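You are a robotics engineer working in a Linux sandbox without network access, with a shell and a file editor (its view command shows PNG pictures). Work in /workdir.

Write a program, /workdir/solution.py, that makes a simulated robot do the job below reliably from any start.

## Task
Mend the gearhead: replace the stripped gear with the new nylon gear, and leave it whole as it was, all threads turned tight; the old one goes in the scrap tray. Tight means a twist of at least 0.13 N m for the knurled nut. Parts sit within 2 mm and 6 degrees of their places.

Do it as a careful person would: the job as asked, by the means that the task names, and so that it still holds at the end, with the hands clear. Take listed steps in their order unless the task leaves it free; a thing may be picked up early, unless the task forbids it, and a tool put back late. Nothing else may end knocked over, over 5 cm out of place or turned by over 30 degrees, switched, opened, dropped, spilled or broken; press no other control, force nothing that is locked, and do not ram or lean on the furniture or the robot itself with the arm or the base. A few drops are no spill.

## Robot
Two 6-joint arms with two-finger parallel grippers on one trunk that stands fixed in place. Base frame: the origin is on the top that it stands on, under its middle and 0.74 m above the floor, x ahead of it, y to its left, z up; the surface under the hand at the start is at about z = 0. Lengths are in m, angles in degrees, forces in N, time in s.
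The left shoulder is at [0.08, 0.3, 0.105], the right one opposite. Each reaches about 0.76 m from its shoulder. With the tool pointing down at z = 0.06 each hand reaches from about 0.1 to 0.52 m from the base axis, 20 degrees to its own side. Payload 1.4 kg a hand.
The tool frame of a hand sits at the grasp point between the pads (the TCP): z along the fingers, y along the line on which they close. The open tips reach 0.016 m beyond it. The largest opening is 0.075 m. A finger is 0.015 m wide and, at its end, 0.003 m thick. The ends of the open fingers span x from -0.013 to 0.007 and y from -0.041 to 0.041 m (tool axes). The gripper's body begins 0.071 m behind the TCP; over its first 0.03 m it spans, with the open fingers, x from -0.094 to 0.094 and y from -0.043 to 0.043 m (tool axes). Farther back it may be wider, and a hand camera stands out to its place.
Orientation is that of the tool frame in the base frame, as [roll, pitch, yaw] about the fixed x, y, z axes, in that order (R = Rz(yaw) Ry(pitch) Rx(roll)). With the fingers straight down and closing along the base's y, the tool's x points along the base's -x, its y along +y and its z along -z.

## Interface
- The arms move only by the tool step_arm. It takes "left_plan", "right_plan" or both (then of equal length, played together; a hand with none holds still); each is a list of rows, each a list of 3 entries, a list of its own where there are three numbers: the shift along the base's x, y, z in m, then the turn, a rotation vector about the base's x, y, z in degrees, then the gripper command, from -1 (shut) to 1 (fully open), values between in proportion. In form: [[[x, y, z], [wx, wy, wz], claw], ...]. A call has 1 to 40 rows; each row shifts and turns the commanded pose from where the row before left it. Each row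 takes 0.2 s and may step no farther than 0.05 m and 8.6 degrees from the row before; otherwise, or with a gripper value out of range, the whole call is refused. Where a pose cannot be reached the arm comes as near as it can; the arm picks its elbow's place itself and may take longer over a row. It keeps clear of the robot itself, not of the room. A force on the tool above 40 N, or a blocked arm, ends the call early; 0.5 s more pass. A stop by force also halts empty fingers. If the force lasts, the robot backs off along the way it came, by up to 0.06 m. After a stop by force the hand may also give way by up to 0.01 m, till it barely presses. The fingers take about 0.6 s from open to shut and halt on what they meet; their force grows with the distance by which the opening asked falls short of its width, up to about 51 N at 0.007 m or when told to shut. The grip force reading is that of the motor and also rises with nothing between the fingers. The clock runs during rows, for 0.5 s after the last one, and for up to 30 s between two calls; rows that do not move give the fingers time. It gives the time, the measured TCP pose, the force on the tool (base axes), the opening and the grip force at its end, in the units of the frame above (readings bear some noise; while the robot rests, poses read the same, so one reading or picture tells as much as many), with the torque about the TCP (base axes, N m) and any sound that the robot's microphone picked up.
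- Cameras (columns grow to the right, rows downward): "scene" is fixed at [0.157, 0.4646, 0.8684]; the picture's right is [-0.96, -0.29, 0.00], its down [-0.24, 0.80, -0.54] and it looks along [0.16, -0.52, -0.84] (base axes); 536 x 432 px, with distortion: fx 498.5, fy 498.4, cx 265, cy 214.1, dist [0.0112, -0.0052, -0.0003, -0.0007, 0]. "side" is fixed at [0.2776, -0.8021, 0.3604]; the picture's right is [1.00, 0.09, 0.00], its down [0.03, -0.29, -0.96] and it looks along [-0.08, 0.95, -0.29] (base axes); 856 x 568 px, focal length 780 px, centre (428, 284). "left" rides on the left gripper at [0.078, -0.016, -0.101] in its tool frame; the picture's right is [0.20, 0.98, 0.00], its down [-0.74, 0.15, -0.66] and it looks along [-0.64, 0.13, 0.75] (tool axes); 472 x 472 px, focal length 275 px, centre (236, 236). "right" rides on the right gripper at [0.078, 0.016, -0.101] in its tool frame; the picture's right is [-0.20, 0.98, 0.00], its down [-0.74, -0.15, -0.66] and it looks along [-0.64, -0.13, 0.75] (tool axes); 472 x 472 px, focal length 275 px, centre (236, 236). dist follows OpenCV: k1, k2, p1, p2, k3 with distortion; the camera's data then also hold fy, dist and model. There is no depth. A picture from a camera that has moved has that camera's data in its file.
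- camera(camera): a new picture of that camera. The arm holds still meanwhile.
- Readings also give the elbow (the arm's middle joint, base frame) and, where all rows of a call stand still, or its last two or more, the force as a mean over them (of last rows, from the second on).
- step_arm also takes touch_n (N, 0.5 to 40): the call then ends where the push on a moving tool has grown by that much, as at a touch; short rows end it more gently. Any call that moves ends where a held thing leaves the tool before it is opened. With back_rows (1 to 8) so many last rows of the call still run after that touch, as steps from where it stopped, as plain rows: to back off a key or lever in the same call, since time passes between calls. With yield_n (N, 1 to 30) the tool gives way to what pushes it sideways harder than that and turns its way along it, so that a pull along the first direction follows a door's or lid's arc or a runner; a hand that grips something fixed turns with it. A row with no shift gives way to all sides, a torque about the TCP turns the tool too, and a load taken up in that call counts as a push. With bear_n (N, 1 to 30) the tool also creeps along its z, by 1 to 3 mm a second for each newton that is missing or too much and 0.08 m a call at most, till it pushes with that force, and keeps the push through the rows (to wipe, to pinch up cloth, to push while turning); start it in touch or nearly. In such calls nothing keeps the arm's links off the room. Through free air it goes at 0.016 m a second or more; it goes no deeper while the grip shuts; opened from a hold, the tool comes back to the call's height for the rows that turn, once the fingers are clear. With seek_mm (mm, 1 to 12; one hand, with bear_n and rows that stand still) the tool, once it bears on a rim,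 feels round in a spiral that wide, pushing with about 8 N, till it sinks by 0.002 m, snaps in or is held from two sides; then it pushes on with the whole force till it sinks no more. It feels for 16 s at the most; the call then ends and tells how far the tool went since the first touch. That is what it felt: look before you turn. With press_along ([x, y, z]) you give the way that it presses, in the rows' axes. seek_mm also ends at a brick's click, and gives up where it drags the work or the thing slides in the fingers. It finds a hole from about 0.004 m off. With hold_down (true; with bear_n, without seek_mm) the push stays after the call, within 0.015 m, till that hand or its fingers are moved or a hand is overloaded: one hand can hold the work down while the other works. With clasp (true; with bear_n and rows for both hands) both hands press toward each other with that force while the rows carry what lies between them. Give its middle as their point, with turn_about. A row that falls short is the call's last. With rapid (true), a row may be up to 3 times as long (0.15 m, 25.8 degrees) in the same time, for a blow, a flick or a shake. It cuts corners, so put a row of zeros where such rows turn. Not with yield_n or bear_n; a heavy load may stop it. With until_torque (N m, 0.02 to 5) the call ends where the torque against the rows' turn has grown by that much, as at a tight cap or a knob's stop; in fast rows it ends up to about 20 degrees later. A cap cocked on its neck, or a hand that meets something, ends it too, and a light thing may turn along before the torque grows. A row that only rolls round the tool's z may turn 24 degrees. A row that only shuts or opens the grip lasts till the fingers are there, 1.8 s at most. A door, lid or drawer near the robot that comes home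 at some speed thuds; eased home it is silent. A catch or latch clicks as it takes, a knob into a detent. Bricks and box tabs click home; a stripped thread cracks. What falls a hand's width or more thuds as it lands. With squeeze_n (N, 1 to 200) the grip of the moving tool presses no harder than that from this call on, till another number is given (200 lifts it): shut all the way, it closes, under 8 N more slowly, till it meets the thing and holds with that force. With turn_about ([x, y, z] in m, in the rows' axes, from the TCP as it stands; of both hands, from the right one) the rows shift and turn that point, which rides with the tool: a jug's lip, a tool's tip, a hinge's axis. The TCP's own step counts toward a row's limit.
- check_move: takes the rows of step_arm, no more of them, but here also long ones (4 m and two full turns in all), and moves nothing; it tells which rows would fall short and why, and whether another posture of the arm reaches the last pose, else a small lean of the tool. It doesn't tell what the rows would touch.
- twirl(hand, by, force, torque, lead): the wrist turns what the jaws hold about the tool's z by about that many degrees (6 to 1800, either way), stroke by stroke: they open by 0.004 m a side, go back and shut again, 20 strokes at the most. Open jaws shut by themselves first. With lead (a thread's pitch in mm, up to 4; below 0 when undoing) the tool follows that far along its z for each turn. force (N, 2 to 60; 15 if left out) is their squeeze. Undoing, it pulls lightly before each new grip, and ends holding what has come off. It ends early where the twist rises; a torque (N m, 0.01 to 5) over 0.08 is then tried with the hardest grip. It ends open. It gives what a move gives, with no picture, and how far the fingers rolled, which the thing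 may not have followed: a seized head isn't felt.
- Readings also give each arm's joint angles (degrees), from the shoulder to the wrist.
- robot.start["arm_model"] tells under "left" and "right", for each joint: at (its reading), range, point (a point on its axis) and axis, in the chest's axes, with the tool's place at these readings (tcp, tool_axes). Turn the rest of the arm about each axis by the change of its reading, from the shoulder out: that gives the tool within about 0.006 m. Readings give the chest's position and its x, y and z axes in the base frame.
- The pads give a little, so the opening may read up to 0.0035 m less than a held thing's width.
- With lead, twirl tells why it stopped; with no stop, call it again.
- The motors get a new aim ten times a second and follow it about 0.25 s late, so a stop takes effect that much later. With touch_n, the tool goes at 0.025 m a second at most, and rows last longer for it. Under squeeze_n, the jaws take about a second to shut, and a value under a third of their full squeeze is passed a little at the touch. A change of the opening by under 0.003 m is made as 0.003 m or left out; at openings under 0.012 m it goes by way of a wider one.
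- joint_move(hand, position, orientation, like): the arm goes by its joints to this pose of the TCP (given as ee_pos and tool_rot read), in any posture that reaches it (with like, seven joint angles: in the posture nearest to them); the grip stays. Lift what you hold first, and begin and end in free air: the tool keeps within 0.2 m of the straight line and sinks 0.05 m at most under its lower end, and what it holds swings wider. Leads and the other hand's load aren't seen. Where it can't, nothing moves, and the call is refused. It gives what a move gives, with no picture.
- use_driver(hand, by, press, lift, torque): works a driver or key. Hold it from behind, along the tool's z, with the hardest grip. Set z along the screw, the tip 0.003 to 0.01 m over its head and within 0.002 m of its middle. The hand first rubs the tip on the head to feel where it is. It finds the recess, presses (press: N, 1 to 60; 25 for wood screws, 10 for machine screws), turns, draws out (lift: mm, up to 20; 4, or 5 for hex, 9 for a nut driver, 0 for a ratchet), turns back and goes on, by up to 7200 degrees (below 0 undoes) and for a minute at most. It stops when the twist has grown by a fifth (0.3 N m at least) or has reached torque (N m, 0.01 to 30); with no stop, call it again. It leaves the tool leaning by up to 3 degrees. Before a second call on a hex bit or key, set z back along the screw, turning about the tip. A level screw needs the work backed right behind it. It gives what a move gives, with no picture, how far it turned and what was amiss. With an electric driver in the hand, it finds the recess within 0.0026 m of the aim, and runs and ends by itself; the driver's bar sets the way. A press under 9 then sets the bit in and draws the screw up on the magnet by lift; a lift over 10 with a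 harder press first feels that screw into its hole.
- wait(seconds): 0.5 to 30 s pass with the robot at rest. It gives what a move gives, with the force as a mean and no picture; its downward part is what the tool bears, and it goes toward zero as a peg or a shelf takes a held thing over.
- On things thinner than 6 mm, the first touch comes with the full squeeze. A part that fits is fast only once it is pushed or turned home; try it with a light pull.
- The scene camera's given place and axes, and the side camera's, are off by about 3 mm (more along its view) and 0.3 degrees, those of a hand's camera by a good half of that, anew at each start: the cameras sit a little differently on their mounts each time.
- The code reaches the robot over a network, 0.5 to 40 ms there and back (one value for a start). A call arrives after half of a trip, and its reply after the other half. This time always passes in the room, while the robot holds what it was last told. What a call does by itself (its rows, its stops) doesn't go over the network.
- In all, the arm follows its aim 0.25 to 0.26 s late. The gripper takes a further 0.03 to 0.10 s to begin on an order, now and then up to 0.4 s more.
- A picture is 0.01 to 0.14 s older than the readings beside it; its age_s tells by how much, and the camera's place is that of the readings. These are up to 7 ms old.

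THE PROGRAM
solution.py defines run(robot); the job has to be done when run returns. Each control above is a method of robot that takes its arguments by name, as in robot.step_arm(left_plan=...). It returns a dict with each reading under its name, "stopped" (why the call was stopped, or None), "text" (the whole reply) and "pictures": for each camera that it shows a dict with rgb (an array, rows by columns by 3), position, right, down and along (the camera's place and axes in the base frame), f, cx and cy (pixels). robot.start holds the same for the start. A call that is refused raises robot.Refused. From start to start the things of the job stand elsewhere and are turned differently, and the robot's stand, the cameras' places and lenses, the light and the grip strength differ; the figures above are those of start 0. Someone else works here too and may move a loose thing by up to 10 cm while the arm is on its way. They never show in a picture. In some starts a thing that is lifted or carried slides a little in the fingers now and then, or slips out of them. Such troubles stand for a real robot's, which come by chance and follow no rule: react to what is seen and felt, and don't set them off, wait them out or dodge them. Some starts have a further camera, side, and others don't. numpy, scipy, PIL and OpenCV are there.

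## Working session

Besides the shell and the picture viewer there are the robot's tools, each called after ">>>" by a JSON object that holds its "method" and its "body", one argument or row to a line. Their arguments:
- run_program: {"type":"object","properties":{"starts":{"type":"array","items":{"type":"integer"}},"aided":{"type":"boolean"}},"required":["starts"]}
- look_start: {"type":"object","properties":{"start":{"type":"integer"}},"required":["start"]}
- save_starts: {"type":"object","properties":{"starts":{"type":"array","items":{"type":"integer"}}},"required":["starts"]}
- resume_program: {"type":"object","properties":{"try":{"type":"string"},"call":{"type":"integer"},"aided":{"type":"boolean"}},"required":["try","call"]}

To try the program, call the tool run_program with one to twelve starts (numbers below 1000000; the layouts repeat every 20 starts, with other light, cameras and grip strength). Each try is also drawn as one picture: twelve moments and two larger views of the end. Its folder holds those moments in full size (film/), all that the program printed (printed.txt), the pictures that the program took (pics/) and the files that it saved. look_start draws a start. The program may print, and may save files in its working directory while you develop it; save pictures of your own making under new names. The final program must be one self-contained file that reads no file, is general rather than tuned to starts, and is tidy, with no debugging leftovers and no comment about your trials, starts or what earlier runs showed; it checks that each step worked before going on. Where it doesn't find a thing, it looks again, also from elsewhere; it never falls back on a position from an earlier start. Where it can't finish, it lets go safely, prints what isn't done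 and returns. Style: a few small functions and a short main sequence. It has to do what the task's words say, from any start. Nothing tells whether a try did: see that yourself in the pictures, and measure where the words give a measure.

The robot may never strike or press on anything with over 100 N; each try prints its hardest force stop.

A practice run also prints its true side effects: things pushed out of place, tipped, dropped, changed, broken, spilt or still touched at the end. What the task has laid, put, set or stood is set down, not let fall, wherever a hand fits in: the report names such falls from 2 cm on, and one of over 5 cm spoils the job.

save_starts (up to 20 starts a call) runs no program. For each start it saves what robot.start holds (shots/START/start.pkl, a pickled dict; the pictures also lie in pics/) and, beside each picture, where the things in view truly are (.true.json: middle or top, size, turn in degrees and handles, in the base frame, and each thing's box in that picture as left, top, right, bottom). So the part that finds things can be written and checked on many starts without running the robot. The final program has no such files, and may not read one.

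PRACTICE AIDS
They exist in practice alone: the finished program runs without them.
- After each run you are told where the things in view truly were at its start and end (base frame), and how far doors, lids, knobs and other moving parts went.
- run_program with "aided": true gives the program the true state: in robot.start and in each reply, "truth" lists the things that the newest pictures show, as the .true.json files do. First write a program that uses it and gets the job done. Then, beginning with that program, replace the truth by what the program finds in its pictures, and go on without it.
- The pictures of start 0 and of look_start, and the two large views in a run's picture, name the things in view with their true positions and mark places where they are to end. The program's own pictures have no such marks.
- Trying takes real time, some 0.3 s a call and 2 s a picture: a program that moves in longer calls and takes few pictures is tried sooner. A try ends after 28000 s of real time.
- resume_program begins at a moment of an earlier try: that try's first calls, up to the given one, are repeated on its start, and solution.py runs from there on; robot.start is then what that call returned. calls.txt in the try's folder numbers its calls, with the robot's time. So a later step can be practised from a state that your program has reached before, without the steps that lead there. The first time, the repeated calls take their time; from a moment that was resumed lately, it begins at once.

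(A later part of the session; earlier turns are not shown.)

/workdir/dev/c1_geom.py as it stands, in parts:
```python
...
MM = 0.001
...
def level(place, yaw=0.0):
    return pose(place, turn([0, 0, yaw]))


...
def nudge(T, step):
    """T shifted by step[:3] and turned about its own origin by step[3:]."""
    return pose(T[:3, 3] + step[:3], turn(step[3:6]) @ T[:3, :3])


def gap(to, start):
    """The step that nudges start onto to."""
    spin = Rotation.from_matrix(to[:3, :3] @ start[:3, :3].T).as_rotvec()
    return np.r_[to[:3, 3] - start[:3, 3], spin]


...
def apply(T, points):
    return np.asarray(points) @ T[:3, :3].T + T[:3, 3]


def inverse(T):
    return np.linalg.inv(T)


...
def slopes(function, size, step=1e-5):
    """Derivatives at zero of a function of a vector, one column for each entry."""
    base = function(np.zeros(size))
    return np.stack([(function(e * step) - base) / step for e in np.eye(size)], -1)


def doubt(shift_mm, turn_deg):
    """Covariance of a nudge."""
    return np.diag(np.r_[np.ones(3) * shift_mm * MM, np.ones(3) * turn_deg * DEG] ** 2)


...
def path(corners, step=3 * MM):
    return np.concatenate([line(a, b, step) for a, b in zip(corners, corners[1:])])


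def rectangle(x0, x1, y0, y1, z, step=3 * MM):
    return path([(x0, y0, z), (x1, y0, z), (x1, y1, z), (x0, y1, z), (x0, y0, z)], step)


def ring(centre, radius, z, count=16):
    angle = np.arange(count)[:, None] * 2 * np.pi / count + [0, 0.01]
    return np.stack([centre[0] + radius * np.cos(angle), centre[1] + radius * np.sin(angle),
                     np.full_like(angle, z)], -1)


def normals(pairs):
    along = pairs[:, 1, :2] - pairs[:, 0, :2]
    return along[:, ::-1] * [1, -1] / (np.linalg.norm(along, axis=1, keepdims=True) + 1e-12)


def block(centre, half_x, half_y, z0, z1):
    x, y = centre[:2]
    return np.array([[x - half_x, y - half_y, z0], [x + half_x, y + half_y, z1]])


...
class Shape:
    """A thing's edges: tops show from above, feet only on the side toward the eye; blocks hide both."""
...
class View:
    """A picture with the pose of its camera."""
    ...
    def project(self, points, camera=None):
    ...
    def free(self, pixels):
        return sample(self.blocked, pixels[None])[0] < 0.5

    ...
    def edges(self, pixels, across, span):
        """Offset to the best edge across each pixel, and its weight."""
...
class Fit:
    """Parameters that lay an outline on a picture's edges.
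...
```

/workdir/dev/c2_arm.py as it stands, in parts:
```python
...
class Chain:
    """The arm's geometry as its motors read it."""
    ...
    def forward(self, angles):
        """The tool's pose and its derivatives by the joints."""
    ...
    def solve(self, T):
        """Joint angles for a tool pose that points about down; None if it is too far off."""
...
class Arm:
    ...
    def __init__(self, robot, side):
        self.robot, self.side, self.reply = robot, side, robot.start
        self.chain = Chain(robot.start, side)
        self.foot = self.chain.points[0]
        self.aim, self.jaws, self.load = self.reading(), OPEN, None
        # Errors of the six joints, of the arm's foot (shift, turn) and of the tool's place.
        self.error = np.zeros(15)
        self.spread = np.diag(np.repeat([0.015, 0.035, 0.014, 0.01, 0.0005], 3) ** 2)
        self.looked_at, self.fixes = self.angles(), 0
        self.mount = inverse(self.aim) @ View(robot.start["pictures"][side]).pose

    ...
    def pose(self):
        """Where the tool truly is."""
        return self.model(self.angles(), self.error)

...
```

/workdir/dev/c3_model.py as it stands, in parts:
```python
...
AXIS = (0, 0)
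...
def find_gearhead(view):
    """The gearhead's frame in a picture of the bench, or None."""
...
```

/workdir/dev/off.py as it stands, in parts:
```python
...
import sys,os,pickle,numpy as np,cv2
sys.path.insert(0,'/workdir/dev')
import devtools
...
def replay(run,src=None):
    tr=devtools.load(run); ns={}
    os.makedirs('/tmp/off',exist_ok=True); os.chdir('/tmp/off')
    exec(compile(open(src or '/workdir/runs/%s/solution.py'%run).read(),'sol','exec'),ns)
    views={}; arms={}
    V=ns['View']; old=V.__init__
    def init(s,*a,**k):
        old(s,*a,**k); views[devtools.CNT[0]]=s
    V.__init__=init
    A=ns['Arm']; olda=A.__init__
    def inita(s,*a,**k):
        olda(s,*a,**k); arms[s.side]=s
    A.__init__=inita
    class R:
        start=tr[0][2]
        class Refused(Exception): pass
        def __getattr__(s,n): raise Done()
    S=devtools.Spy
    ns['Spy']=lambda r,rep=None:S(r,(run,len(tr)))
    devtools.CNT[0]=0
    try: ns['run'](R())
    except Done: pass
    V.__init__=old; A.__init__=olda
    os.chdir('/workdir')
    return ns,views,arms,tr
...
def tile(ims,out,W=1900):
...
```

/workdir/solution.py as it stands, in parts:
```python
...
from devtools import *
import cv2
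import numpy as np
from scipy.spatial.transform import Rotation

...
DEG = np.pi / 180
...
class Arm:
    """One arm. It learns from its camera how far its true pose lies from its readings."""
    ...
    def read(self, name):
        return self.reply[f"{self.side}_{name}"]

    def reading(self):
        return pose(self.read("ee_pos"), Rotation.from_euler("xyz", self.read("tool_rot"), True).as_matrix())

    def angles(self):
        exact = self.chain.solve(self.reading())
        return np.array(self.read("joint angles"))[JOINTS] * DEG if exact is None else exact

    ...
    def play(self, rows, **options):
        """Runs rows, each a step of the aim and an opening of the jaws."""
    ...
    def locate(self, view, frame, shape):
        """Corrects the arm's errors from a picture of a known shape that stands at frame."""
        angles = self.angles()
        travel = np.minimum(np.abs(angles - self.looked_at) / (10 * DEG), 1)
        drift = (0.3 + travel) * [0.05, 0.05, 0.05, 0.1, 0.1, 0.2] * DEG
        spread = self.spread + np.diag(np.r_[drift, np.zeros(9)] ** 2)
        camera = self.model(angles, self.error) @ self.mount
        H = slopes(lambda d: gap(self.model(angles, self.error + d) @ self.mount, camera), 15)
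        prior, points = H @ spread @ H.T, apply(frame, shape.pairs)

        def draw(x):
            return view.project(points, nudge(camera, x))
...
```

View /workdir/pics/z1.png

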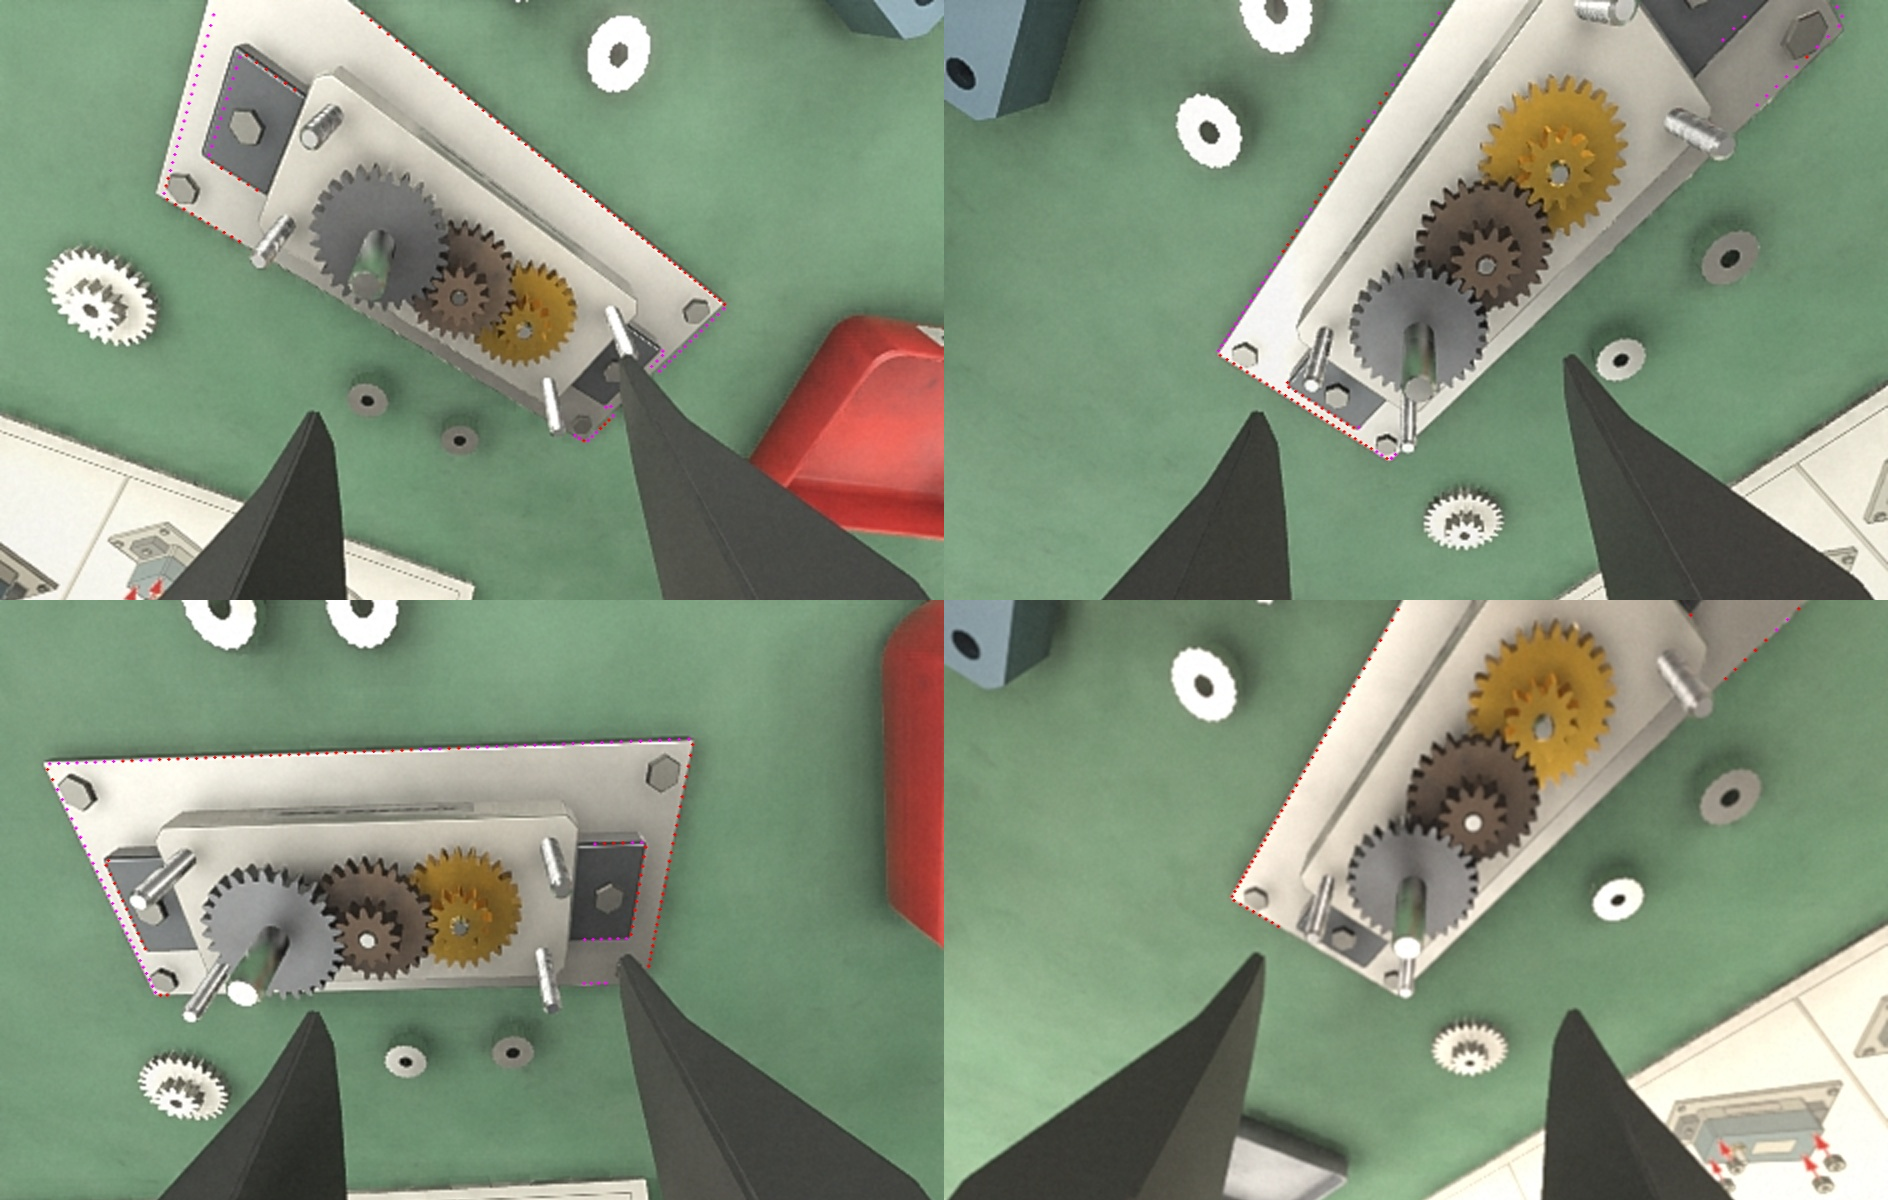

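```bash
cd /workdir; cat > dev/cal5.py <<'E'
import sys; sys.path.insert(0,'/workdir/dev')
import off,cv2,numpy as np,pickle
ns,views,arms,tr=off.replay('010_start16')
globals().update({k:v for k,v in ns.items() if not k.startswith('__') and k not in('run','load')})
fr=find_gearhead(View(tr[0][2]['pictures']['scene']))
P=dict(bx=27,by=66,bz=24,bc=5,sx=19.5,sy=59,sr=3,y0=-29.8,y1=.2,y2=29.2,z0=46,z1w=38,z1p=47,z2w=31,z2p=38,shr=4,sht=76.7,cx=17.4,cy=91.6,cz=18,
       a0=0,a1w=0,a1p=0,a2w=0,a2p=0,add=1.5,ded=1.8,tip=.35,root=1.4,m=1.5,pr=2.8,p1=47,p2=39)
names=list(P)
def teeth(c,N,z,a,p):
    R=p['m']*N/2; out=[]
    for k in range(N):
        M=level((c[0]*MM,c[1]*MM,z*MM),a/20+k*2*np.pi/N)
        for s in(-1,1):
            A,B=np.array([R-p['ded'],s*p['root'],0]),np.array([R+p['add'],s*p['tip'],0])
            out.append(apply(M,np.array([[A+(B-A)*t,A+(B-A)*(t+.01)] for t in(.35,.7)])*MM))
        out.append(apply(M,np.array([[[R-p['ded'],0,0],[R-p['ded'],.01,0]]])*MM)@np.eye(3) if 0 else apply(M@level((0,0,0),np.pi/N),np.array([[[R-p['ded'],0,0],[R-p['ded'],.01,0]]])*MM))
    return np.concatenate(out)
def post(c,r,z0,z1,eye,n=8):
    c=np.array(c)*MM; d=eye[:2]-c; d=np.array([-d[1],d[0]])/np.hypot(*d)*r*MM
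    t=(np.arange(n)[:,None]+[.5,.51])/n
    return np.concatenate([np.dstack([np.broadcast_to(c+s*d,(n,2,2)),(z0+(z1-z0)*t)*MM]) for s in(-1,1)])
def ln(a,b,n):
    a,b=np.array(a)*MM,np.array(b)*MM; return a+((np.arange(n)[:,None]+[.5,.51])/n)[...,None]*(b-a)
def parts(p,eye):
    E={}
    E['plate']=rectangle(-.0445,.0445,-.1047,.1047,.0053)
    E['clamp']=np.concatenate([ln(a,b,10) for s in(-1,1) for a,b in(((-p['cx'],s*72,p['cz']),(-p['cx'],s*p['cy'],p['cz'])),((p['cx'],s*72,p['cz']),(p['cx'],s*p['cy'],p['cz'])),((-p['cx'],s*p['cy'],p['cz']),(p['cx'],s*p['cy'],p['cz'])))])
    E['base']=np.concatenate([ln(a,b,n) for s in(-1,1) for a,b,n in(((s*p['bx'],-58,p['bz']),(s*p['bx'],58,p['bz']),30),((-19,s*p['by'],p['bz']),(19,s*p['by'],p['bz']),14))])
    E['stud']=np.concatenate([post((a*p['sx'],b*p['sy']),p['sr'],27,55,eye) for a in(-1,1) for b in(-1,1)])
    E['shaft']=np.concatenate([post((0,p['y0']),p['shr'],50,74,eye),ring((0,p['y0']*MM),(p['shr']-.2)*MM,p['sht']*MM,12)])
    E['pins']=np.concatenate([ring((0,p['y1']*MM),p['pr']*MM,p['p1']*MM,10),ring((0,p['y2']*MM),p['pr']*MM,p['p2']*MM,10)])
    E['a0']=teeth((0,p['y0']),27,p['z0'],p['a0'],p)
    E['a1w']=teeth((0,p['y1']),26,p['z1w'],p['a1w'],p); E['a1p']=teeth((0,p['y1']),12,p['z1p'],p['a1p'],p)
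    E['a2w']=teeth((0,p['y2']),26,p['z2w'],p['a2w'],p); E['a2p']=teeth((0,p['y2']),12,p['z2p'],p['a2p'],p)
    return E
def shown(pairs,eye):
    pts=pairs[:,0]; ok=np.ones(len(pts),bool)
    for c,r,z in(((0,-29.8),21.5,45),((0,-29.8),21.5,40),((0,0),20.5,37),((0,0),10,46),((0,29),20.5,30),((0,29),10,37),*[((0,-29.8),5,z) for z in range(50,76,4)]):
        t=(z*MM-pts[:,2])/(eye[2]-pts[:,2]); q=pts+t[:,None]*(eye-pts)
        ok&=~((t>0)&(np.hypot(*(q[:,:2]-np.array(c)*MM).T)<r*MM))
    return ok&Shape([pairs],blocks=[block(AXIS,.026,.065,0,.0235),block(AXIS,.016,.091,0,.017)]).shown(eye)
K=[119,121,123,125,128,130,132,134]; C={}
for k in K:
    v=views[k]; cam=inverse(fr)@v.pose; eye=cam[:3,3]; E=parts(P,eye); pairs=np.concatenate([E[n] for n in('plate','clamp','stud','shaft','pins')]); sh=shown(pairs,eye)
    fits=[Fit(v,lambda x:v.project(pairs,nudge(cam,x)),lambda x:sh,doubt(3,1),(6,5,4,3,2,1.5),np.r_[dx*MM,dy*MM,0,0,0,0]) for dx in(-2,0,2) for dy in(-4,-2,0,2,4)]
    f=max(fits,key=lambda f:f.count*f.share); C[k]=nudge(cam,f.x); print(k,f.count,round(f.share,2),f.x*1000)
for g,N in(('a0',27),('a1w',26),('a1p',12),('a2w',26),('a2p',12)):
    sc=[]
    A=np.arange(0,1,1/24)*2*np.pi/N*20
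    for a in A:
        s=0
        for k in K:
            v=views[k]; eye=C[k][:3,3]; pr=parts({**P,g:a},eye)[g]; u=v.project(pr,C[k]); o,w=v.edges(u[:,0],normals(u),1.5); s+=(shown(pr,eye)*w*np.exp(-o**2/.3)).sum()
        sc.append(s)
    P[g]=A[np.argmax(sc)]; print(g,np.degrees(P[g]/20).round(1),np.round(sc))
n=len(names)
for it in range(14):
    span=3 if it<3 else 2 if it<6 else 1.5
    N=n+6*len(K); H=np.eye(N)*np.r_[np.ones(n)*.2,np.tile([.02]*3+[.002]*3,len(K))]; b=np.zeros(N); R={}
    for j,k in enumerate(K):
        v=views[k]; eye=C[k][:3,3]; E=parts(P,eye); pr=np.concatenate(list(E.values())); u=v.project(pr,C[k]); nn=normals(u)
        o,w=v.edges(u[:,0],nn,span); s=shown(pr,eye)&v.free(u[:,0])
        J=[v.project(np.concatenate(list(parts({**P,m:P[m]+1e-3},eye).values()))[:,0],C[k]) for m in names]+[v.project(pr[:,0],nudge(C[k],e*1e-6)) for e in np.eye(6)]
        J=((np.array(J)-u[:,0])*nn).sum(2).T/1e-3; W=s*w/(1+(o/(.35*span))**2)**2; ix=np.r_[0:n,n+6*j:n+6*j+6]
        H[np.ix_(ix,ix)]+=J.T@(J*W[:,None]); b[ix]+=J.T@(W*o)
        i=0
        for g,e in E.items(): q=slice(i,i+len(e)); i+=len(e); R.setdefault(g,[]).append(((s[q]&(w[q]>0)&(abs(o[q])<.7)).sum(),s[q].sum()))
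        v.dbg=u[:,0],s,(w>0)&(abs(o)<.7)
    d=np.linalg.solve(H,b)
    for m,x in zip(names,d): P[m]+=x
    for j,k in enumerate(K): C[k]=nudge(C[k],d[n+6*j:n+6*j+6]*1e-3)
print({m:round(float(x),2) for m,x in P.items()}); print({g:'%d/%d'%tuple(np.sum(r,0)) for g,r in R.items()})
print({g:np.degrees(P[g]/20).round(1) for g in('a0','a1w','a1p','a2w','a2p')})
for k in K: print(k,gap(C[k],inverse(fr)@views[k].pose)*1000)
pickle.dump((P,C),open('/tmp/cal5.pkl','wb'))
ims=[]
for k in (119,121,123,125,132,134):
    v=views[k]; im=cv2.resize(v.rgb[...,::-1],None,fx=3,fy=3,interpolation=cv2.INTER_CUBIC).copy()
    for p,s,h in zip(*v.dbg):
        if s: cv2.circle(im,tuple(np.int32((p+.5)*24)),9,(0,0,255) if h else (255,0,255),-1,cv2.LINE_AA,3)
    c=int(v.project(np.array([0,0,.03]),C[k])[0]*3); c=min(max(c,470),1416-470); ims.append(im[:740,c-470:c+470])
off.tile(ims[:4],'/workdir/pics/z1.png')
E
python3 dev/cal5.py
```

```text
119 262 0.83 [-0.086  1.294 -0.751  2.991 -1.283  0.83 ]
121 241 0.88 [-1.222  0.963  0.294  0.571  2.574  5.575]
123 234 0.86 [ 0.457  0.818 -0.168 -4.254  2.583 -1.106]
125 296 0.89 [-0.385  0.278 -0.839  1.163 -0.459  9.69 ]
128 181 0.76 [ 0.571 -4.428 -1.539  8.812  0.555 -3.136]
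130 219 0.89 [ -2.2     0.375  -0.628  -3.547 -10.936   2.433]
132 253 0.82 [-0.63   0.734 -0.071 -2.823 -2.993 -0.77 ]
134 271 0.8 [-1.285  0.651 -0.805 -3.615 -5.625  1.838]
a0 10.0 [214. 206. 201. 202. 209. 214. 222. 241. 247. 235. 224. 211. 197. 197. 206. 218. 241. 256. 261. 259. 250. 241. 237. 229.]
a1w 0.0 [272. 262. 238. 212. 193. 172. 158. 162. 166. 183. 205. 219. 210. 202. 189. 177. 169. 165. 169. 186. 212. 233. 247. 259.]
a1p 0.0 [190. 184. 161. 134. 113.  99.  94.  87.  92. 100. 106. 107. 114. 111. 107. 100.  91.  89.  89. 103. 117. 137. 160. 181.]
a2w 0.0 [331. 328. 294. 246. 185. 141. 121. 129. 164. 196. 217. 224. 224. 219. 199. 174. 159. 143. 133. 139. 184. 231. 275. 310.]
a2p 0.0 [177. 165. 141. 111.  90.  75.  64.  62.  69.  84.  97. 106. 107. 108.  96.  85.  73.  71.  71.  75.  81. 103. 137. 169.]
{'bx': 28.64, 'by': 67.43, 'bz': 24.14, 'bc': 5.0, 'sx': 19.45, 'sy': 59.03, 'sr': 2.99, 'y0': -30.77, 'y1': 0.63, 'y2': 29.56, 'z0': 45.31, 'z1w': 37.17, 'z1p': 46.34, 'z2w': 30.28, 'z2p': 37.42, 'shr': 4.04, 'sht': 75.31, 'cx': 17.42, 'cy': 91.56, 'cz': 17.68, 'a0': 3.4, 'a1w': -0.03, 'a1p': 0.01, 'a2w': -0.0, 'a2p': -0.01, 'add': 1.58, 'ded': 1.46, 'tip': 0.6, 'root': 1.43, 'm': 1.48, 'pr': 2.26, 'p1': 47.31, 'p2': 40.35}
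{'plate': '1190/1245', 'clamp': '305/360', 'base': '525/614', 'stud': '316/459', 'shaft': '67/112', 'pins': '129/160', 'a0': '539/992', 'a1w': '605/782', 'a1p': '458/480', 'a2w': '688/786', 'a2p': '395/480'}
{'a0': np.float64(9.7), 'a1w': np.float64(-0.1), 'a1p': np.float64(0.0), 'a2w': np.float64(-0.0), 'a2p': np.float64(-0.0)}
119 [-0.836  1.363 -1.12   2.91  -4.746  0.77 ]
121 [-2.124  1.013 -0.034  0.077 -1.842  5.327]
123 [ 0.211  0.835 -0.357 -4.648  1.662 -1.567]
125 [-1.253  0.454 -1.41   0.178 -4.997  9.515]
128 [ 0.042 -5.798 -0.623 15.081 -0.185 -0.564]
130 [ -2.92    0.48   -0.181  -3.867 -14.992   2.301]
132 [-1.767  0.898 -0.534 -3.059 -8.868 -1.122]
134 [-1.186  0.488 -0.717 -3.263 -5.162  1.948]
```

View /workdir/pics/z1.png

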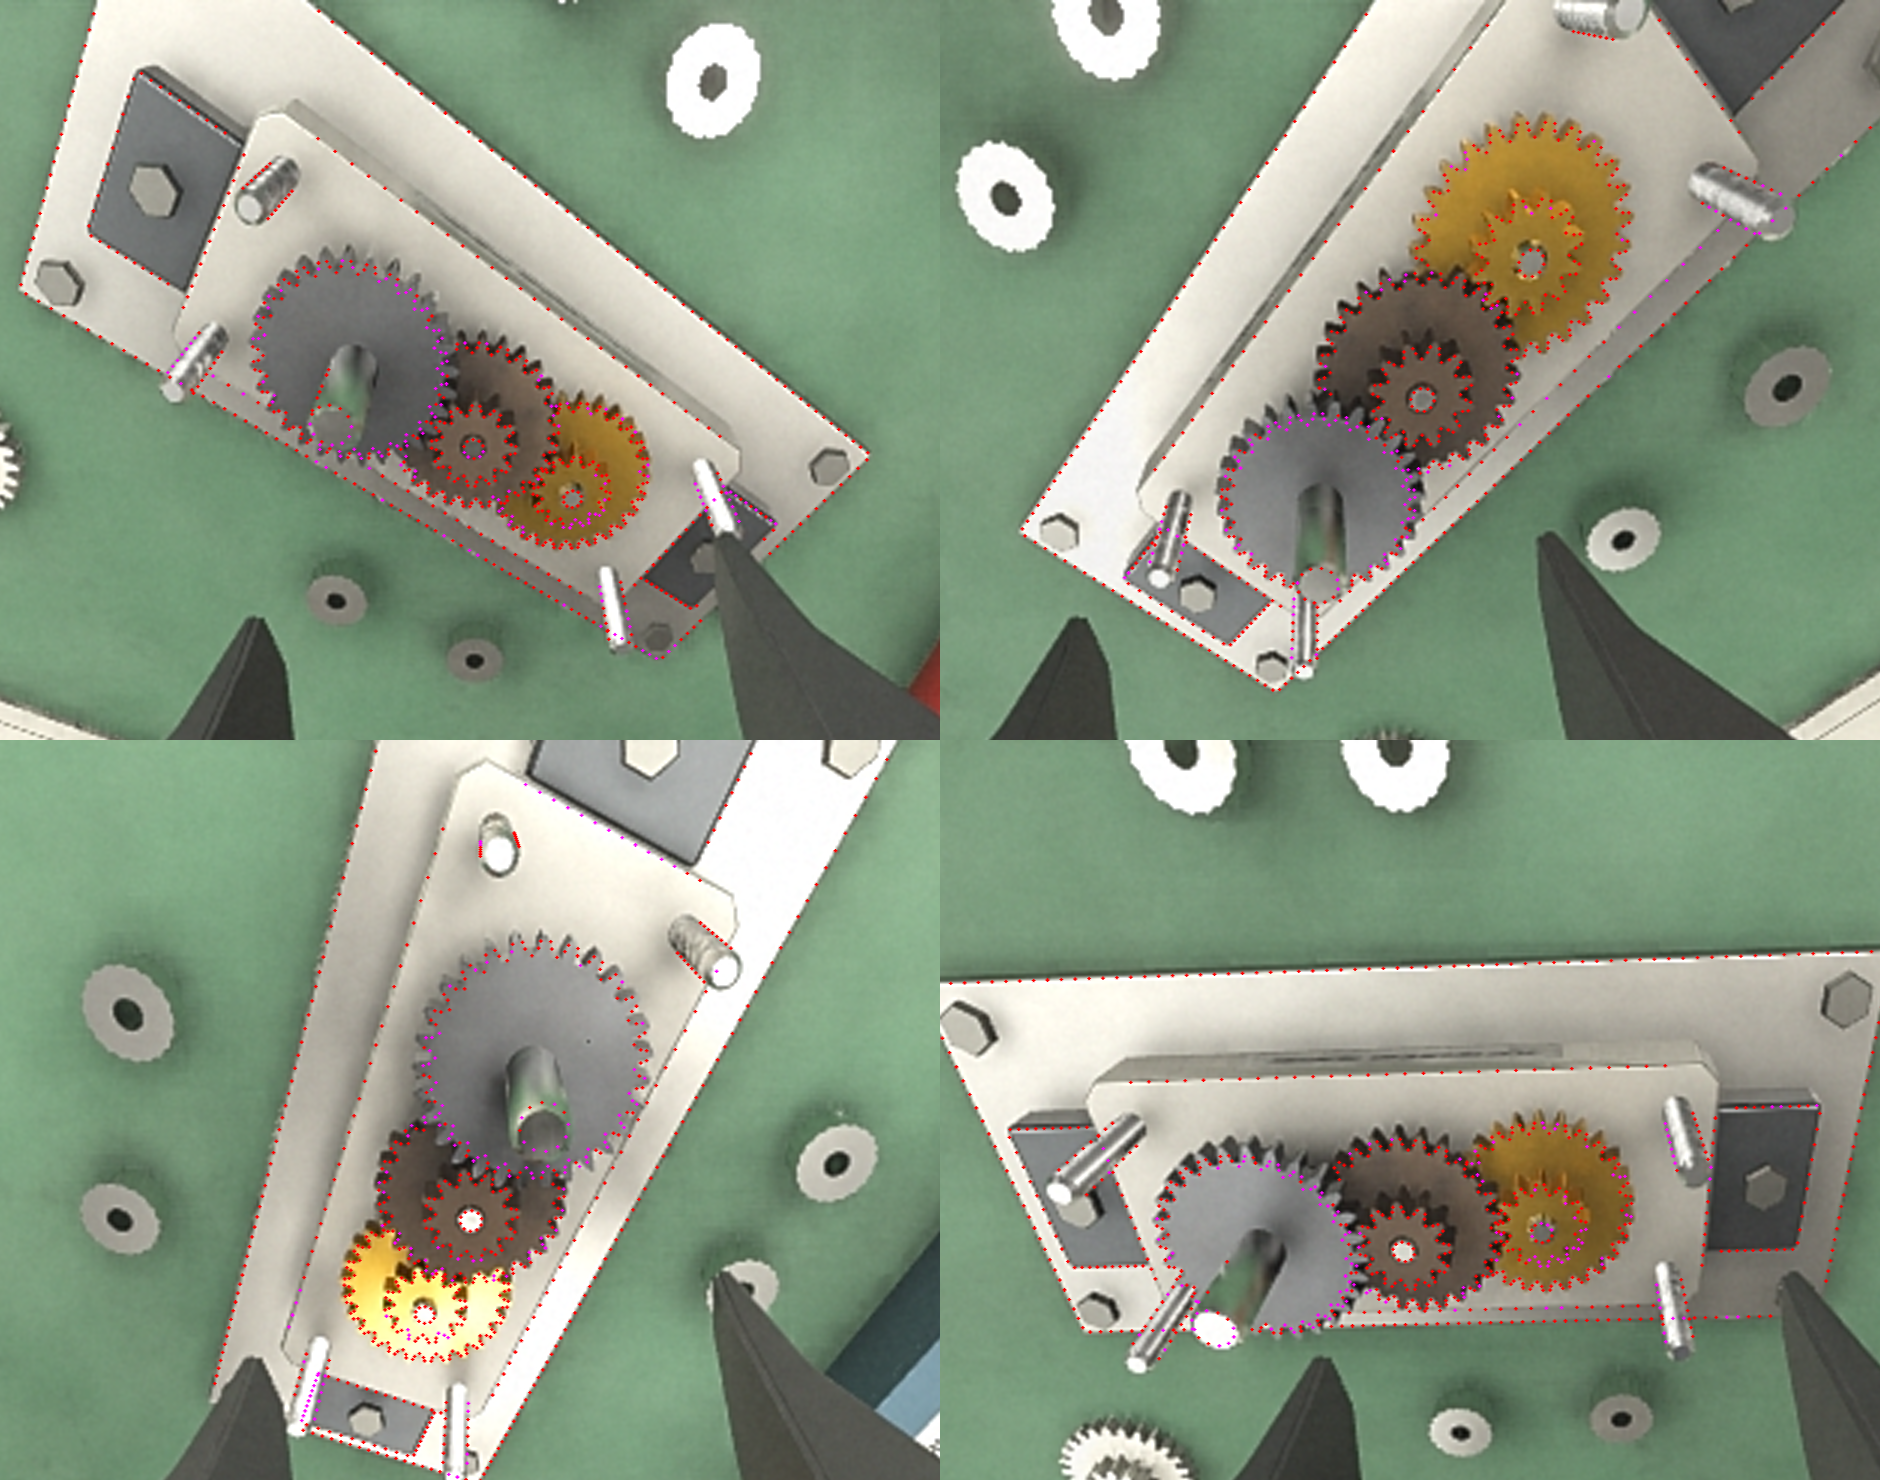

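```bash
cd /workdir; sed -i "s/p\['y0'\]),27/p['y0']),28/; s/('a0',27)/('a0',28)/" dev/cal5.py; python3 dev/cal5.py | tail -18
```

```text
132 253 0.82 [-0.63   0.734 -0.071 -2.823 -2.993 -0.77 ]
134 271 0.8 [-1.285  0.651 -0.805 -3.615 -5.625  1.838]
a0 6.4 [284. 286. 269. 258. 244. 229. 224. 223. 246. 301. 391. 464. 483. 437. 350. 281. 238. 222. 234. 242. 253. 262. 272. 283.]
a1w 0.0 [272. 262. 238. 212. 193. 172. 158. 162. 166. 183. 205. 219. 210. 202. 189. 177. 169. 165. 169. 186. 212. 233. 247. 259.]
a1p 0.0 [190. 184. 161. 134. 113.  99.  94.  87.  92. 100. 106. 107. 114. 111. 107. 100.  91.  89.  89. 103. 117. 137. 160. 181.]
a2w 0.0 [331. 328. 294. 246. 185. 141. 121. 129. 164. 196. 217. 224. 224. 219. 199. 174. 159. 143. 133. 139. 184. 231. 275. 310.]
a2p 0.0 [177. 165. 141. 111.  90.  75.  64.  62.  69.  84.  97. 106. 107. 108.  96.  85.  73.  71.  71.  75.  81. 103. 137. 169.]
{'bx': 28.65, 'by': 67.43, 'bz': 24.09, 'bc': 5.0, 'sx': 19.47, 'sy': 59.05, 'sr': 2.99, 'y0': -29.81, 'y1': 0.63, 'y2': 29.57, 'z0': 45.13, 'z1w': 37.08, 'z1p': 46.25, 'z2w': 30.21, 'z2p': 37.34, 'shr': 4.06, 'sht': 76.24, 'cx': 17.42, 'cy': 91.57, 'cz': 17.65, 'a0': 2.23, 'a1w': -0.04, 'a1p': 0.01, 'a2w': 0.0, 'a2p': -0.0, 'add': 1.58, 'ded': 1.48, 'tip': 0.6, 'root': 1.44, 'm': 1.48, 'pr': 2.27, 'p1': 47.23, 'p2': 40.35}
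{'plate': '1190/1245', 'clamp': '301/360', 'base': '529/614', 'stud': '320/459', 'shaft': '83/100', 'pins': '129/160', 'a0': '834/991', 'a1w': '606/782', 'a1p': '459/480', 'a2w': '688/785', 'a2p': '398/480'}
{'a0': np.float64(6.4), 'a1w': np.float64(-0.1), 'a1p': np.float64(0.0), 'a2w': np.float64(0.0), 'a2p': np.float64(-0.0)}
119 [-0.908  1.322 -1.154  3.009 -5.095  0.911]
121 [-2.216  1.131 -0.138 -0.437 -2.382  5.167]
123 [ 0.509  0.727 -0.44  -4.191  3.103 -1.439]
125 [-1.434  0.569 -1.585 -0.268 -6.035  9.257]
128 [-0.066 -5.784 -0.63  15.095 -0.613 -0.415]
130 [ -2.681   0.654  -0.401  -4.67  -13.458   2.949]
132 [-1.935  0.866 -0.617 -2.951 -9.797 -1.039]
134 [-1.199  0.626 -0.739 -3.872 -5.223  1.944]
```

```bash
cd /workdir; cat > dev/cal6.py <<'E'
import sys; sys.path.insert(0,'/workdir/dev')
import off,cv2,numpy as np,pickle,devtools
OUT={}
for run in sys.argv[1:]:
    src=open('/workdir/runs/%s/solution.py'%run).read().replace('        angles = self.angles()\n        travel','        REC.append((CNT[0],self.side,view,frame,shape,self.angles(),self.chain.solve(self.aim),self.load is not None,self.mount.copy(),self.chain,self.error.copy()))\n        angles = self.angles()\n        travel').replace('import cv2\n','import cv2\nREC=[]\n',1)
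    open('/tmp/src.py','w').write(src)
    ns,views,arms,tr=off.replay(run,'/tmp/src.py')
    globals().update({k:v for k,v in ns.items() if not k.startswith('__') and k not in('run','load','OUT')})
    C5=pickle.load(open('/tmp/cal5.pkl','rb'))[1] if run.endswith('16') else {}
    # commanded joint paths
    last={}; dirs={}; aim={s:Arm.reading(type('A',(),{'read':lambda self,n,s=s:tr[0][2][s+'_'+n]})()) for s in('left','right')}
    q={s:arms[s].chain.solve(aim[s]) for s in aim}; play={s:np.zeros(6) for s in aim}
    for i,(n,kw,r) in enumerate(tr):
        for s in aim:
            for d,w,g in kw.get(s+'_plan',[]):
                aim[s]=nudge(aim[s],np.r_[d,np.array(w)*DEG]); q2=arms[s].chain.solve(aim[s])
                if q2 is not None: play[s]=np.clip(play[s]+(q2-q[s])/(0.5*DEG),-1,1); q[s]=q2
        dirs[i]={s:play[s].copy() for s in aim}
    R=[]
    for k,side,view,frame,shape,ang,aimq,load,mount,chain,err in REC:
        cam=frame@C5[k] if k in C5 else view.pose
        pts=apply(frame,shape.pairs); sh=shape.shown(apply(inverse(frame),cam[:3,3]))
        f=Fit(view,lambda x:view.project(pts,nudge(cam,x)),lambda x:sh,doubt(5,2),(4,3,2,1.5,1.5) if k not in C5 else (1.5,))
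        if f.count<60 or f.share<.7: continue
        R.append(dict(k=k,side=side,cam=nudge(cam,f.x) if k not in C5 else cam,cov=f.spread,ang=ang,lag=aimq-ang,load=load,mount=mount,dir=dirs[k][side],n=f.count,share=f.share,start=tr[0][2]))
    OUT[run]=[{a:b for a,b in r.items() if a!='start'} for r in R],{a:b for a,b in tr[0][2].items() if a!='pictures'}
    print(run,len(R))
pickle.dump(OUT,open('/tmp/cal6.pkl','wb'))
E
python3 dev/cal6.py 010_start16 010_start7 010_start2 010_start6; ls runs
```

```text
010_start16 25
trouble the fingers have come off a nut
010_start7 10
trouble a nut does not come off
010_start2 11
trouble a nut does not come off
010_start6 4
002_start0
003_start7
004_start1
004_start13
004_start16
004_start3
004_start4
004_start6
005_start7
006_start7
007_start7
008_start7
009_start7
010_start16
010_start2
010_start6
010_start7
```

```bash
cd /workdir; cat > dev/cal7.py <<'E'
import sys,pickle; sys.path.insert(0,'/workdir/dev')
from devtools import *
exec(open('/workdir/dev/c1_geom.py').read()); exec(open('/workdir/dev/c2_arm.py').read())
OUT=pickle.load(open('/tmp/cal6.pkl','rb'))
R,st=OUT[sys.argv[1]]; side=sys.argv[2]; R=[r for r in R if r['side']==side]; ch=Chain(st,side); foot=ch.points[0]
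def model(r,e,mode):
    q=r['ang']+e[:6]
    if 'b' in mode: q=q+e[15:21]*r['dir']
    if 'l' in mode: q=q+e[15:21]*r['lag']/DEG
    if 's' in mode: q=q+e[21:27]*(r['ang']-R[0]['ang'])
    if 'm' in mode: mt=nudge(r['mount'],np.r_[e[27:30]*.2,e[30:33]])
    else: mt=r['mount']
    return nudge(pose(foot),e[6:12])@pose(-foot)@ch.forward(q)[0]@pose(e[12:15])@mt
sig=np.r_[np.repeat([0.015, 0.035, 0.014, 0.01, 0.0005], 3),[.005]*6,[.02]*6,[.005]*6]
for mode in('','m','b','l','s','bs','bsm'):
    e=np.zeros(33); W=[np.linalg.inv(np.linalg.cholesky(r['cov']+doubt(.15,.05))) for r in R]
    f=lambda e:np.concatenate([w@gap(model(r,e,mode),r['cam']) for r,w in zip(R,W)]+[e/sig])
    for _ in range(5): e=e-np.linalg.lstsq(slopes(lambda d:f(e+d),33),f(e),rcond=None)[0]
    res=np.array([gap(model(r,e,mode)@inverse(r['mount']),r['cam']@inverse(r['mount'])) for r in R])*1000
    print('%-4s'%mode,'chi2 %.0f / %d'%((f(e)**2).sum(),6*len(R)),'rms',res.std(0).round(2),'b',(e[15:21]/DEG).round(2),'s',e[21:27].round(3),'m',(e[27:]*1000).round(1))
    if mode in('','bs') and len(sys.argv)>3:
        for r,x in zip(R,res): print('   ',r['k'],r['n'],x.round(1),(r['ang']/DEG).round(),r['dir'].round(1),int(r['load']))
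E
python3 dev/cal7.py 010_start16 right 1; python3 dev/cal7.py 010_start7 right;
```

```text
     chi2 297 / 132 rms [0.55 0.68 0.4  2.62 4.03 2.94] b [0. 0. 0. 0. 0. 0.] s [0. 0. 0. 0. 0. 0.] m [0. 0. 0. 0. 0. 0.]
    8 376 [ 0.4  0.2 -0.1 -3.7  1.   0.3] [ 38.   2. 103.  75.  90.   0.] [ 1.   1.  -1.  -1.   0.6 -0.9] 0
    10 327 [-0.6  0.  -0.3 -2.5  0.7  4.9] [ 48.  -1. 106.  77.  89. -70.] [ 1. -1.  1.  1. -1. -1.] 0
    12 275 [ 0.3 -0.1 -0.3  0.2  5.9 -0.1] [ 30.  -1. 106.  76.  89.  71.] [-1.  -1.   1.   0.6 -1.   1. ] 0
    15 207 [ 0.4  0.4 -0.2 -0.2  7.8  2.1] [ 30.  -7. 117.  72.  88. 107.] [-0.2 -0.4  1.  -1.  -1.   1. ] 0
    28 234 [ 0.9 -0.6 -0.1  2.7 -1.1 -3.7] [36. 33. 62. 86. 88.  0.] [-1.   1.  -1.   1.  -0.9  1. ] 1
    33 260 [ 0.2  0.7 -0.2  4.  -2.3  5.2] [ 42.   6.  99.  77.  88. -71.] [ 1.  -1.   1.  -1.  -0.8 -1. ] 0
    36 177 [ 0.3  0.1 -0.4  2.7  3.4 -0.4] [ 26.  -1. 111.  71.  88. 108.] [ 0.  -0.2  1.  -1.  -0.6  1. ] 0
    50 252 [-1.2  0.2  0.7 -0.8  0.3  1.2] [ 60.   7.  97.  77.  88. -13.] [ 1.   1.  -1.   0.7 -0.7  1. ] 1
    55 260 [-0.3 -0.7  0.2  3.3 -0.9  1.2] [ 62.  18.  83.  80.  88. -72.] [ 0.2  1.  -1.   1.  -0.3 -1. ] 0
    58 249 [ 0.2  0.6  0.5  2.2  5.1 -2. ] [ 48.  12.  97.  73.  88. 109.] [-0.4 -0.5  1.  -1.  -0.4  1. ] 0
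    72 158 [-0.2  0.4  0.7 -0.2 -2.2 -0.5] [ 56.  -0. 105.  77.  88. -12.] [-1.  -1.   1.  -1.  -0.4  1. ] 1
    77 218 [ 0.1 -1.5 -0.1  3.3 -2.5 -2.6] [ 56.  23.  76.  82.  88. -73.] [-0.6  1.  -1.   1.  -0.3 -1. ] 0
    80 303 [-0.4  0.4  0.6  3.9  2.9  0.5] [ 43.  17.  91.  74.  88. 109.] [-0.3 -0.7  1.  -1.  -0.2  1. ] 0
    94 126 [ 0.3  0.2  0.2  0.7 -0.6 -0.2] [42. 38. 53. 88. 88. -0.] [-1.   1.  -1.   1.  -0.2  1. ] 1
    99 246 [ 0.   0.7 -0.2  3.6 -3.9  4.3] [ 51.  16.  87.  79.  88. -40.] [ 1.  -1.   1.  -1.  -0.3 -1. ] 0
    101 196 [-0.3  0.5 -0.3  3.9 -5.7  1.1] [ 51.  16.  97.  69.  88. -40.] [ 1.   0.4  1.  -1.  -0.3 -1. ] 0
    105 175 [-0.1 -0.1 -0.2  4.7 -5.7 -2.6] [ 50.  17. 102.  62.  88. -40.] [-0.3  1.   1.  -1.  -0.3 -0.8] 0
    114 80 [-0.4  1.6 -0.8 -1.8 -5.1 -1.2] [ 77.   0. 105.  77.  88. -14.] [ 1.  -1.   1.  -1.  -0.3  1. ] 1
    119 134 [-0.1 -0.9  0.3 -4.8  5.  -0.4] [46. 17. 85. 79. 88. -0.] [-1.   1.  -1.   1.  -0.2  1. ] 0
    121 105 [ 1.3 -1.  -0.1  0.4  3.7 -4.6] [ 33.   6. 103.  73.  89.  72.] [-1.  -1.   1.  -1.  -0.3  1. ] 0
    123 69 [-0.9  0.3  0.3  1.8 -4.6  5.6] [ 54.  11.  97.  74.  89. -72.] [ 1.  -1.   1.  -1.  -0.3 -1. ] 0
    125 162 [ 0.5 -0.7  0.6 -1.1  5.6 -5.1] [45. 21. 84. 77. 88. 35.] [-1.  -0.5  1.  -0.1 -0.3  1. ] 0
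m    chi2 263 / 132 rms [0.48 0.7  0.4  2.5  2.55 2.93] b [ 0.  0. -0.  0.  0. -0.] s [-0.  0.  0.  0. -0. -0.] m [ 0.  -1.4 -1.5 -4.7 -1.3  1.1]
b    chi2 151 / 132 rms [0.44 0.53 0.39 2.56 3.95 2.05] b [-0.13  0.01  0.   -0.12 -0.11 -0.03] s [0. 0. 0. 0. 0. 0.] m [0. 0. 0. 0. 0. 0.]
l    chi2 280 / 132 rms [0.54 0.7  0.39 2.48 3.96 2.77] b [-0.11 -0.    0.07  0.02  0.05  0.  ] s [0. 0. 0. 0. 0. 0.] m [0. 0. 0. 0. 0. 0.]
s    chi2 279 / 132 rms [0.52 0.65 0.41 2.36 3.55 2.76] b [-0.  0. -0.  0.  0. -0.] s [-0.002  0.005  0.    -0.01  -0.014 -0.001] m [0. 0. 0. 0. 0. 0.]
bs   chi2 137 / 132 rms [0.39 0.5  0.39 2.23 3.33 2.07] b [-0.13 -0.03 -0.   -0.12 -0.11 -0.04] s [-0.     0.006 -0.001  0.003 -0.008  0.   ] m [0. 0. 0. 0. 0. 0.]
    8 376 [ 0.   0.1  0.3 -2.6  1.  -2.8] [ 38.   2. 103.  75.  90.   0.] [ 1.   1.  -1.  -1.   0.6 -0.9] 0
    10 327 [-0.1 -0.  -0.3 -0.8 -2.9  1.9] [ 48.  -1. 106.  77.  89. -70.] [ 1. -1.  1.  1. -1. -1.] 0
    12 275 [ 0.3  0.4 -0.2 -0.2  1.1  2.3] [ 30.  -1. 106.  76.  89.  71.] [-1.  -1.   1.   0.6 -1.   1. ] 0
    15 207 [ 0.2  0.2  0.1 -1.6  4.8  2.4] [ 30.  -7. 117.  72.  88. 107.] [-0.2 -0.4  1.  -1.  -1.   1. ] 0
    28 234 [ 0.6  0.  -0.4  1.2 -2.9 -1.1] [36. 33. 62. 86. 88.  0.] [-1.   1.  -1.   1.  -0.9  1. ] 1
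    33 260 [-0.2 -0.2 -0.1  2.1 -2.7  2.1] [ 42.   6.  99.  77.  88. -71.] [ 1.  -1.   1.  -1.  -0.8 -1. ] 0
    36 177 [ 0.1 -0.2 -0.   1.3  1.1 -0.6] [ 26.  -1. 111.  71.  88. 108.] [ 0.  -0.2  1.  -1.  -0.6  1. ] 0
    50 252 [-0.3  0.4  0.7  1.3 -1.2 -0.8] [ 60.   7.  97.  77.  88. -13.] [ 1.   1.  -1.   0.7 -0.7  1. ] 1
    55 260 [ 0.  -0.6 -0.   4.9 -1.2 -0.3] [ 62.  18.  83.  80.  88. -72.] [ 0.2  1.  -1.   1.  -0.3 -1. ] 0
    58 249 [ 0.3  0.2  0.3  0.6  5.7 -1.4] [ 48.  12.  97.  73.  88. 109.] [-0.4 -0.5  1.  -1.  -0.4  1. ] 0
    72 158 [-0.9  0.5  0.7 -1.  -1.7  2. ] [ 56.  -0. 105.  77.  88. -12.] [-1.  -1.   1.  -1.  -0.4  1. ] 1
    77 218 [-0.1 -1.2 -0.4  4.3 -2.9 -2.2] [ 56.  23.  76.  82.  88. -73.] [-0.6  1.  -1.   1.  -0.3 -1. ] 0
    80 303 [-0.5  0.   0.4  2.   4.   0.9] [ 43.  17.  91.  74.  88. 109.] [-0.3 -0.7  1.  -1.  -0.2  1. ] 0
    94 126 [-0.1  0.9 -0.4 -0.1 -0.7  2.5] [42. 38. 53. 88. 88. -0.] [-1.   1.  -1.   1.  -0.2  1. ] 1
    99 246 [-0.  -0.1 -0.4  1.5 -2.3  1. ] [ 51.  16.  87.  79.  88. -40.] [ 1.  -1.   1.  -1.  -0.3 -1. ] 0
    101 196 [ 0.1  0.1 -0.3  2.7 -4.8 -2.1] [ 51.  16.  97.  69.  88. -40.] [ 1.   0.4  1.  -1.  -0.3 -1. ] 0
    105 175 [ 0.   0.4 -0.2  3.8 -5.3 -2.7] [ 50.  17. 102.  62.  88. -40.] [-0.3  1.   1.  -1.  -0.3 -0.8] 0
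    114 80 [ 0.2  1.2 -1.  -2.8 -3.  -3.4] [ 77.   0. 105.  77.  88. -14.] [ 1.  -1.   1.  -1.  -0.3  1. ] 1
    119 134 [-0.3  0.   0.3 -3.4  2.9  2.2] [46. 17. 85. 79. 88. -0.] [-1.   1.  -1.   1.  -0.2  1. ] 0
    121 105 [ 0.8 -0.6  0.  -0.7  3.3 -2.3] [ 33.   6. 103.  73.  89.  72.] [-1.  -1.   1.  -1.  -0.3  1. ] 0
    123 69 [-0.8 -0.5  0.2  0.3 -3.4  2.4] [ 54.  11.  97.  74.  89. -72.] [ 1.  -1.   1.  -1.  -0.3 -1. ] 0
    125 162 [ 0.3 -0.2  0.3 -2.   5.9 -2.8] [45. 21. 84. 77. 88. 35.] [-1.  -0.5  1.  -0.1 -0.3  1. ] 0
bsm  chi2 117 / 132 rms [0.35 0.48 0.38 1.9  1.9  2.1 ] b [-0.12 -0.02  0.   -0.12 -0.09 -0.05] s [-0.001  0.005 -0.001  0.    -0.007  0.   ] m [-1.3 -0.4 -1.4 -3.6 -0.8  0.3]
     chi2 139 / 60 rms [0.23 0.55 0.4  3.89 3.54 2.44] b [0. 0. 0. 0. 0. 0.] s [0. 0. 0. 0. 0. 0.] m [0. 0. 0. 0. 0. 0.]
m    chi2 111 / 60 rms [0.26 0.53 0.32 2.86 2.03 2.39] b [ 0.  0. -0. -0. -0.  0.] s [ 0.  0. -0.  0.  0.  0.] m [-0.8 -0.8  1.9  1.9 -5.3  0.2]
b    chi2 54 / 60 rms [0.22 0.34 0.22 2.71 1.84 1.23] b [-0.09 -0.14 -0.14 -0.21 -0.21 -0.07] s [0. 0. 0. 0. 0. 0.] m [0. 0. 0. 0. 0. 0.]
l    chi2 98 / 60 rms [0.29 0.51 0.38 3.23 2.34 2.18] b [-0.2  -0.14 -0.07 -0.28  0.15 -0.04] s [0. 0. 0. 0. 0. 0.] m [0. 0. 0. 0. 0. 0.]
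s    chi2 95 / 60 rms [0.19 0.4  0.18 3.61 3.7  2.43] b [ 0.  0. -0. -0. -0.  0.] s [-0.012  0.002  0.001  0.002 -0.    -0.001] m [0. 0. 0. 0. 0. 0.]
bs   chi2 40 / 60 rms [0.17 0.28 0.26 2.62 1.68 1.58] b [-0.06 -0.15 -0.12 -0.19 -0.01 -0.05] s [-0.007  0.001 -0.003 -0.005 -0.001  0.   ] m [0. 0. 0. 0. 0. 0.]
bsm  chi2 34 / 60 rms [0.16 0.27 0.22 2.08 1.04 1.56] b [-0.06 -0.12 -0.1  -0.16  0.03 -0.05] s [-0.007  0.002 -0.002  0.001 -0.     0.   ] m [-2.7 -0.4 -0.3  1.  -2.1 -0.2]
```

```bash
cd /workdir; python3 - <<'E'
import sys; sys.path.insert(0,'/workdir/dev')
import off,cv2
off.tile([cv2.resize(cv2.imread('runs/010_start16/fits/%03d_locate.jpg'%k),None,fx=.66,fy=.66,interpolation=cv2.INTER_AREA) for k in (101,105,108,110,112,114)],'pics/z1.png')
E
```

```text
(no output)
```

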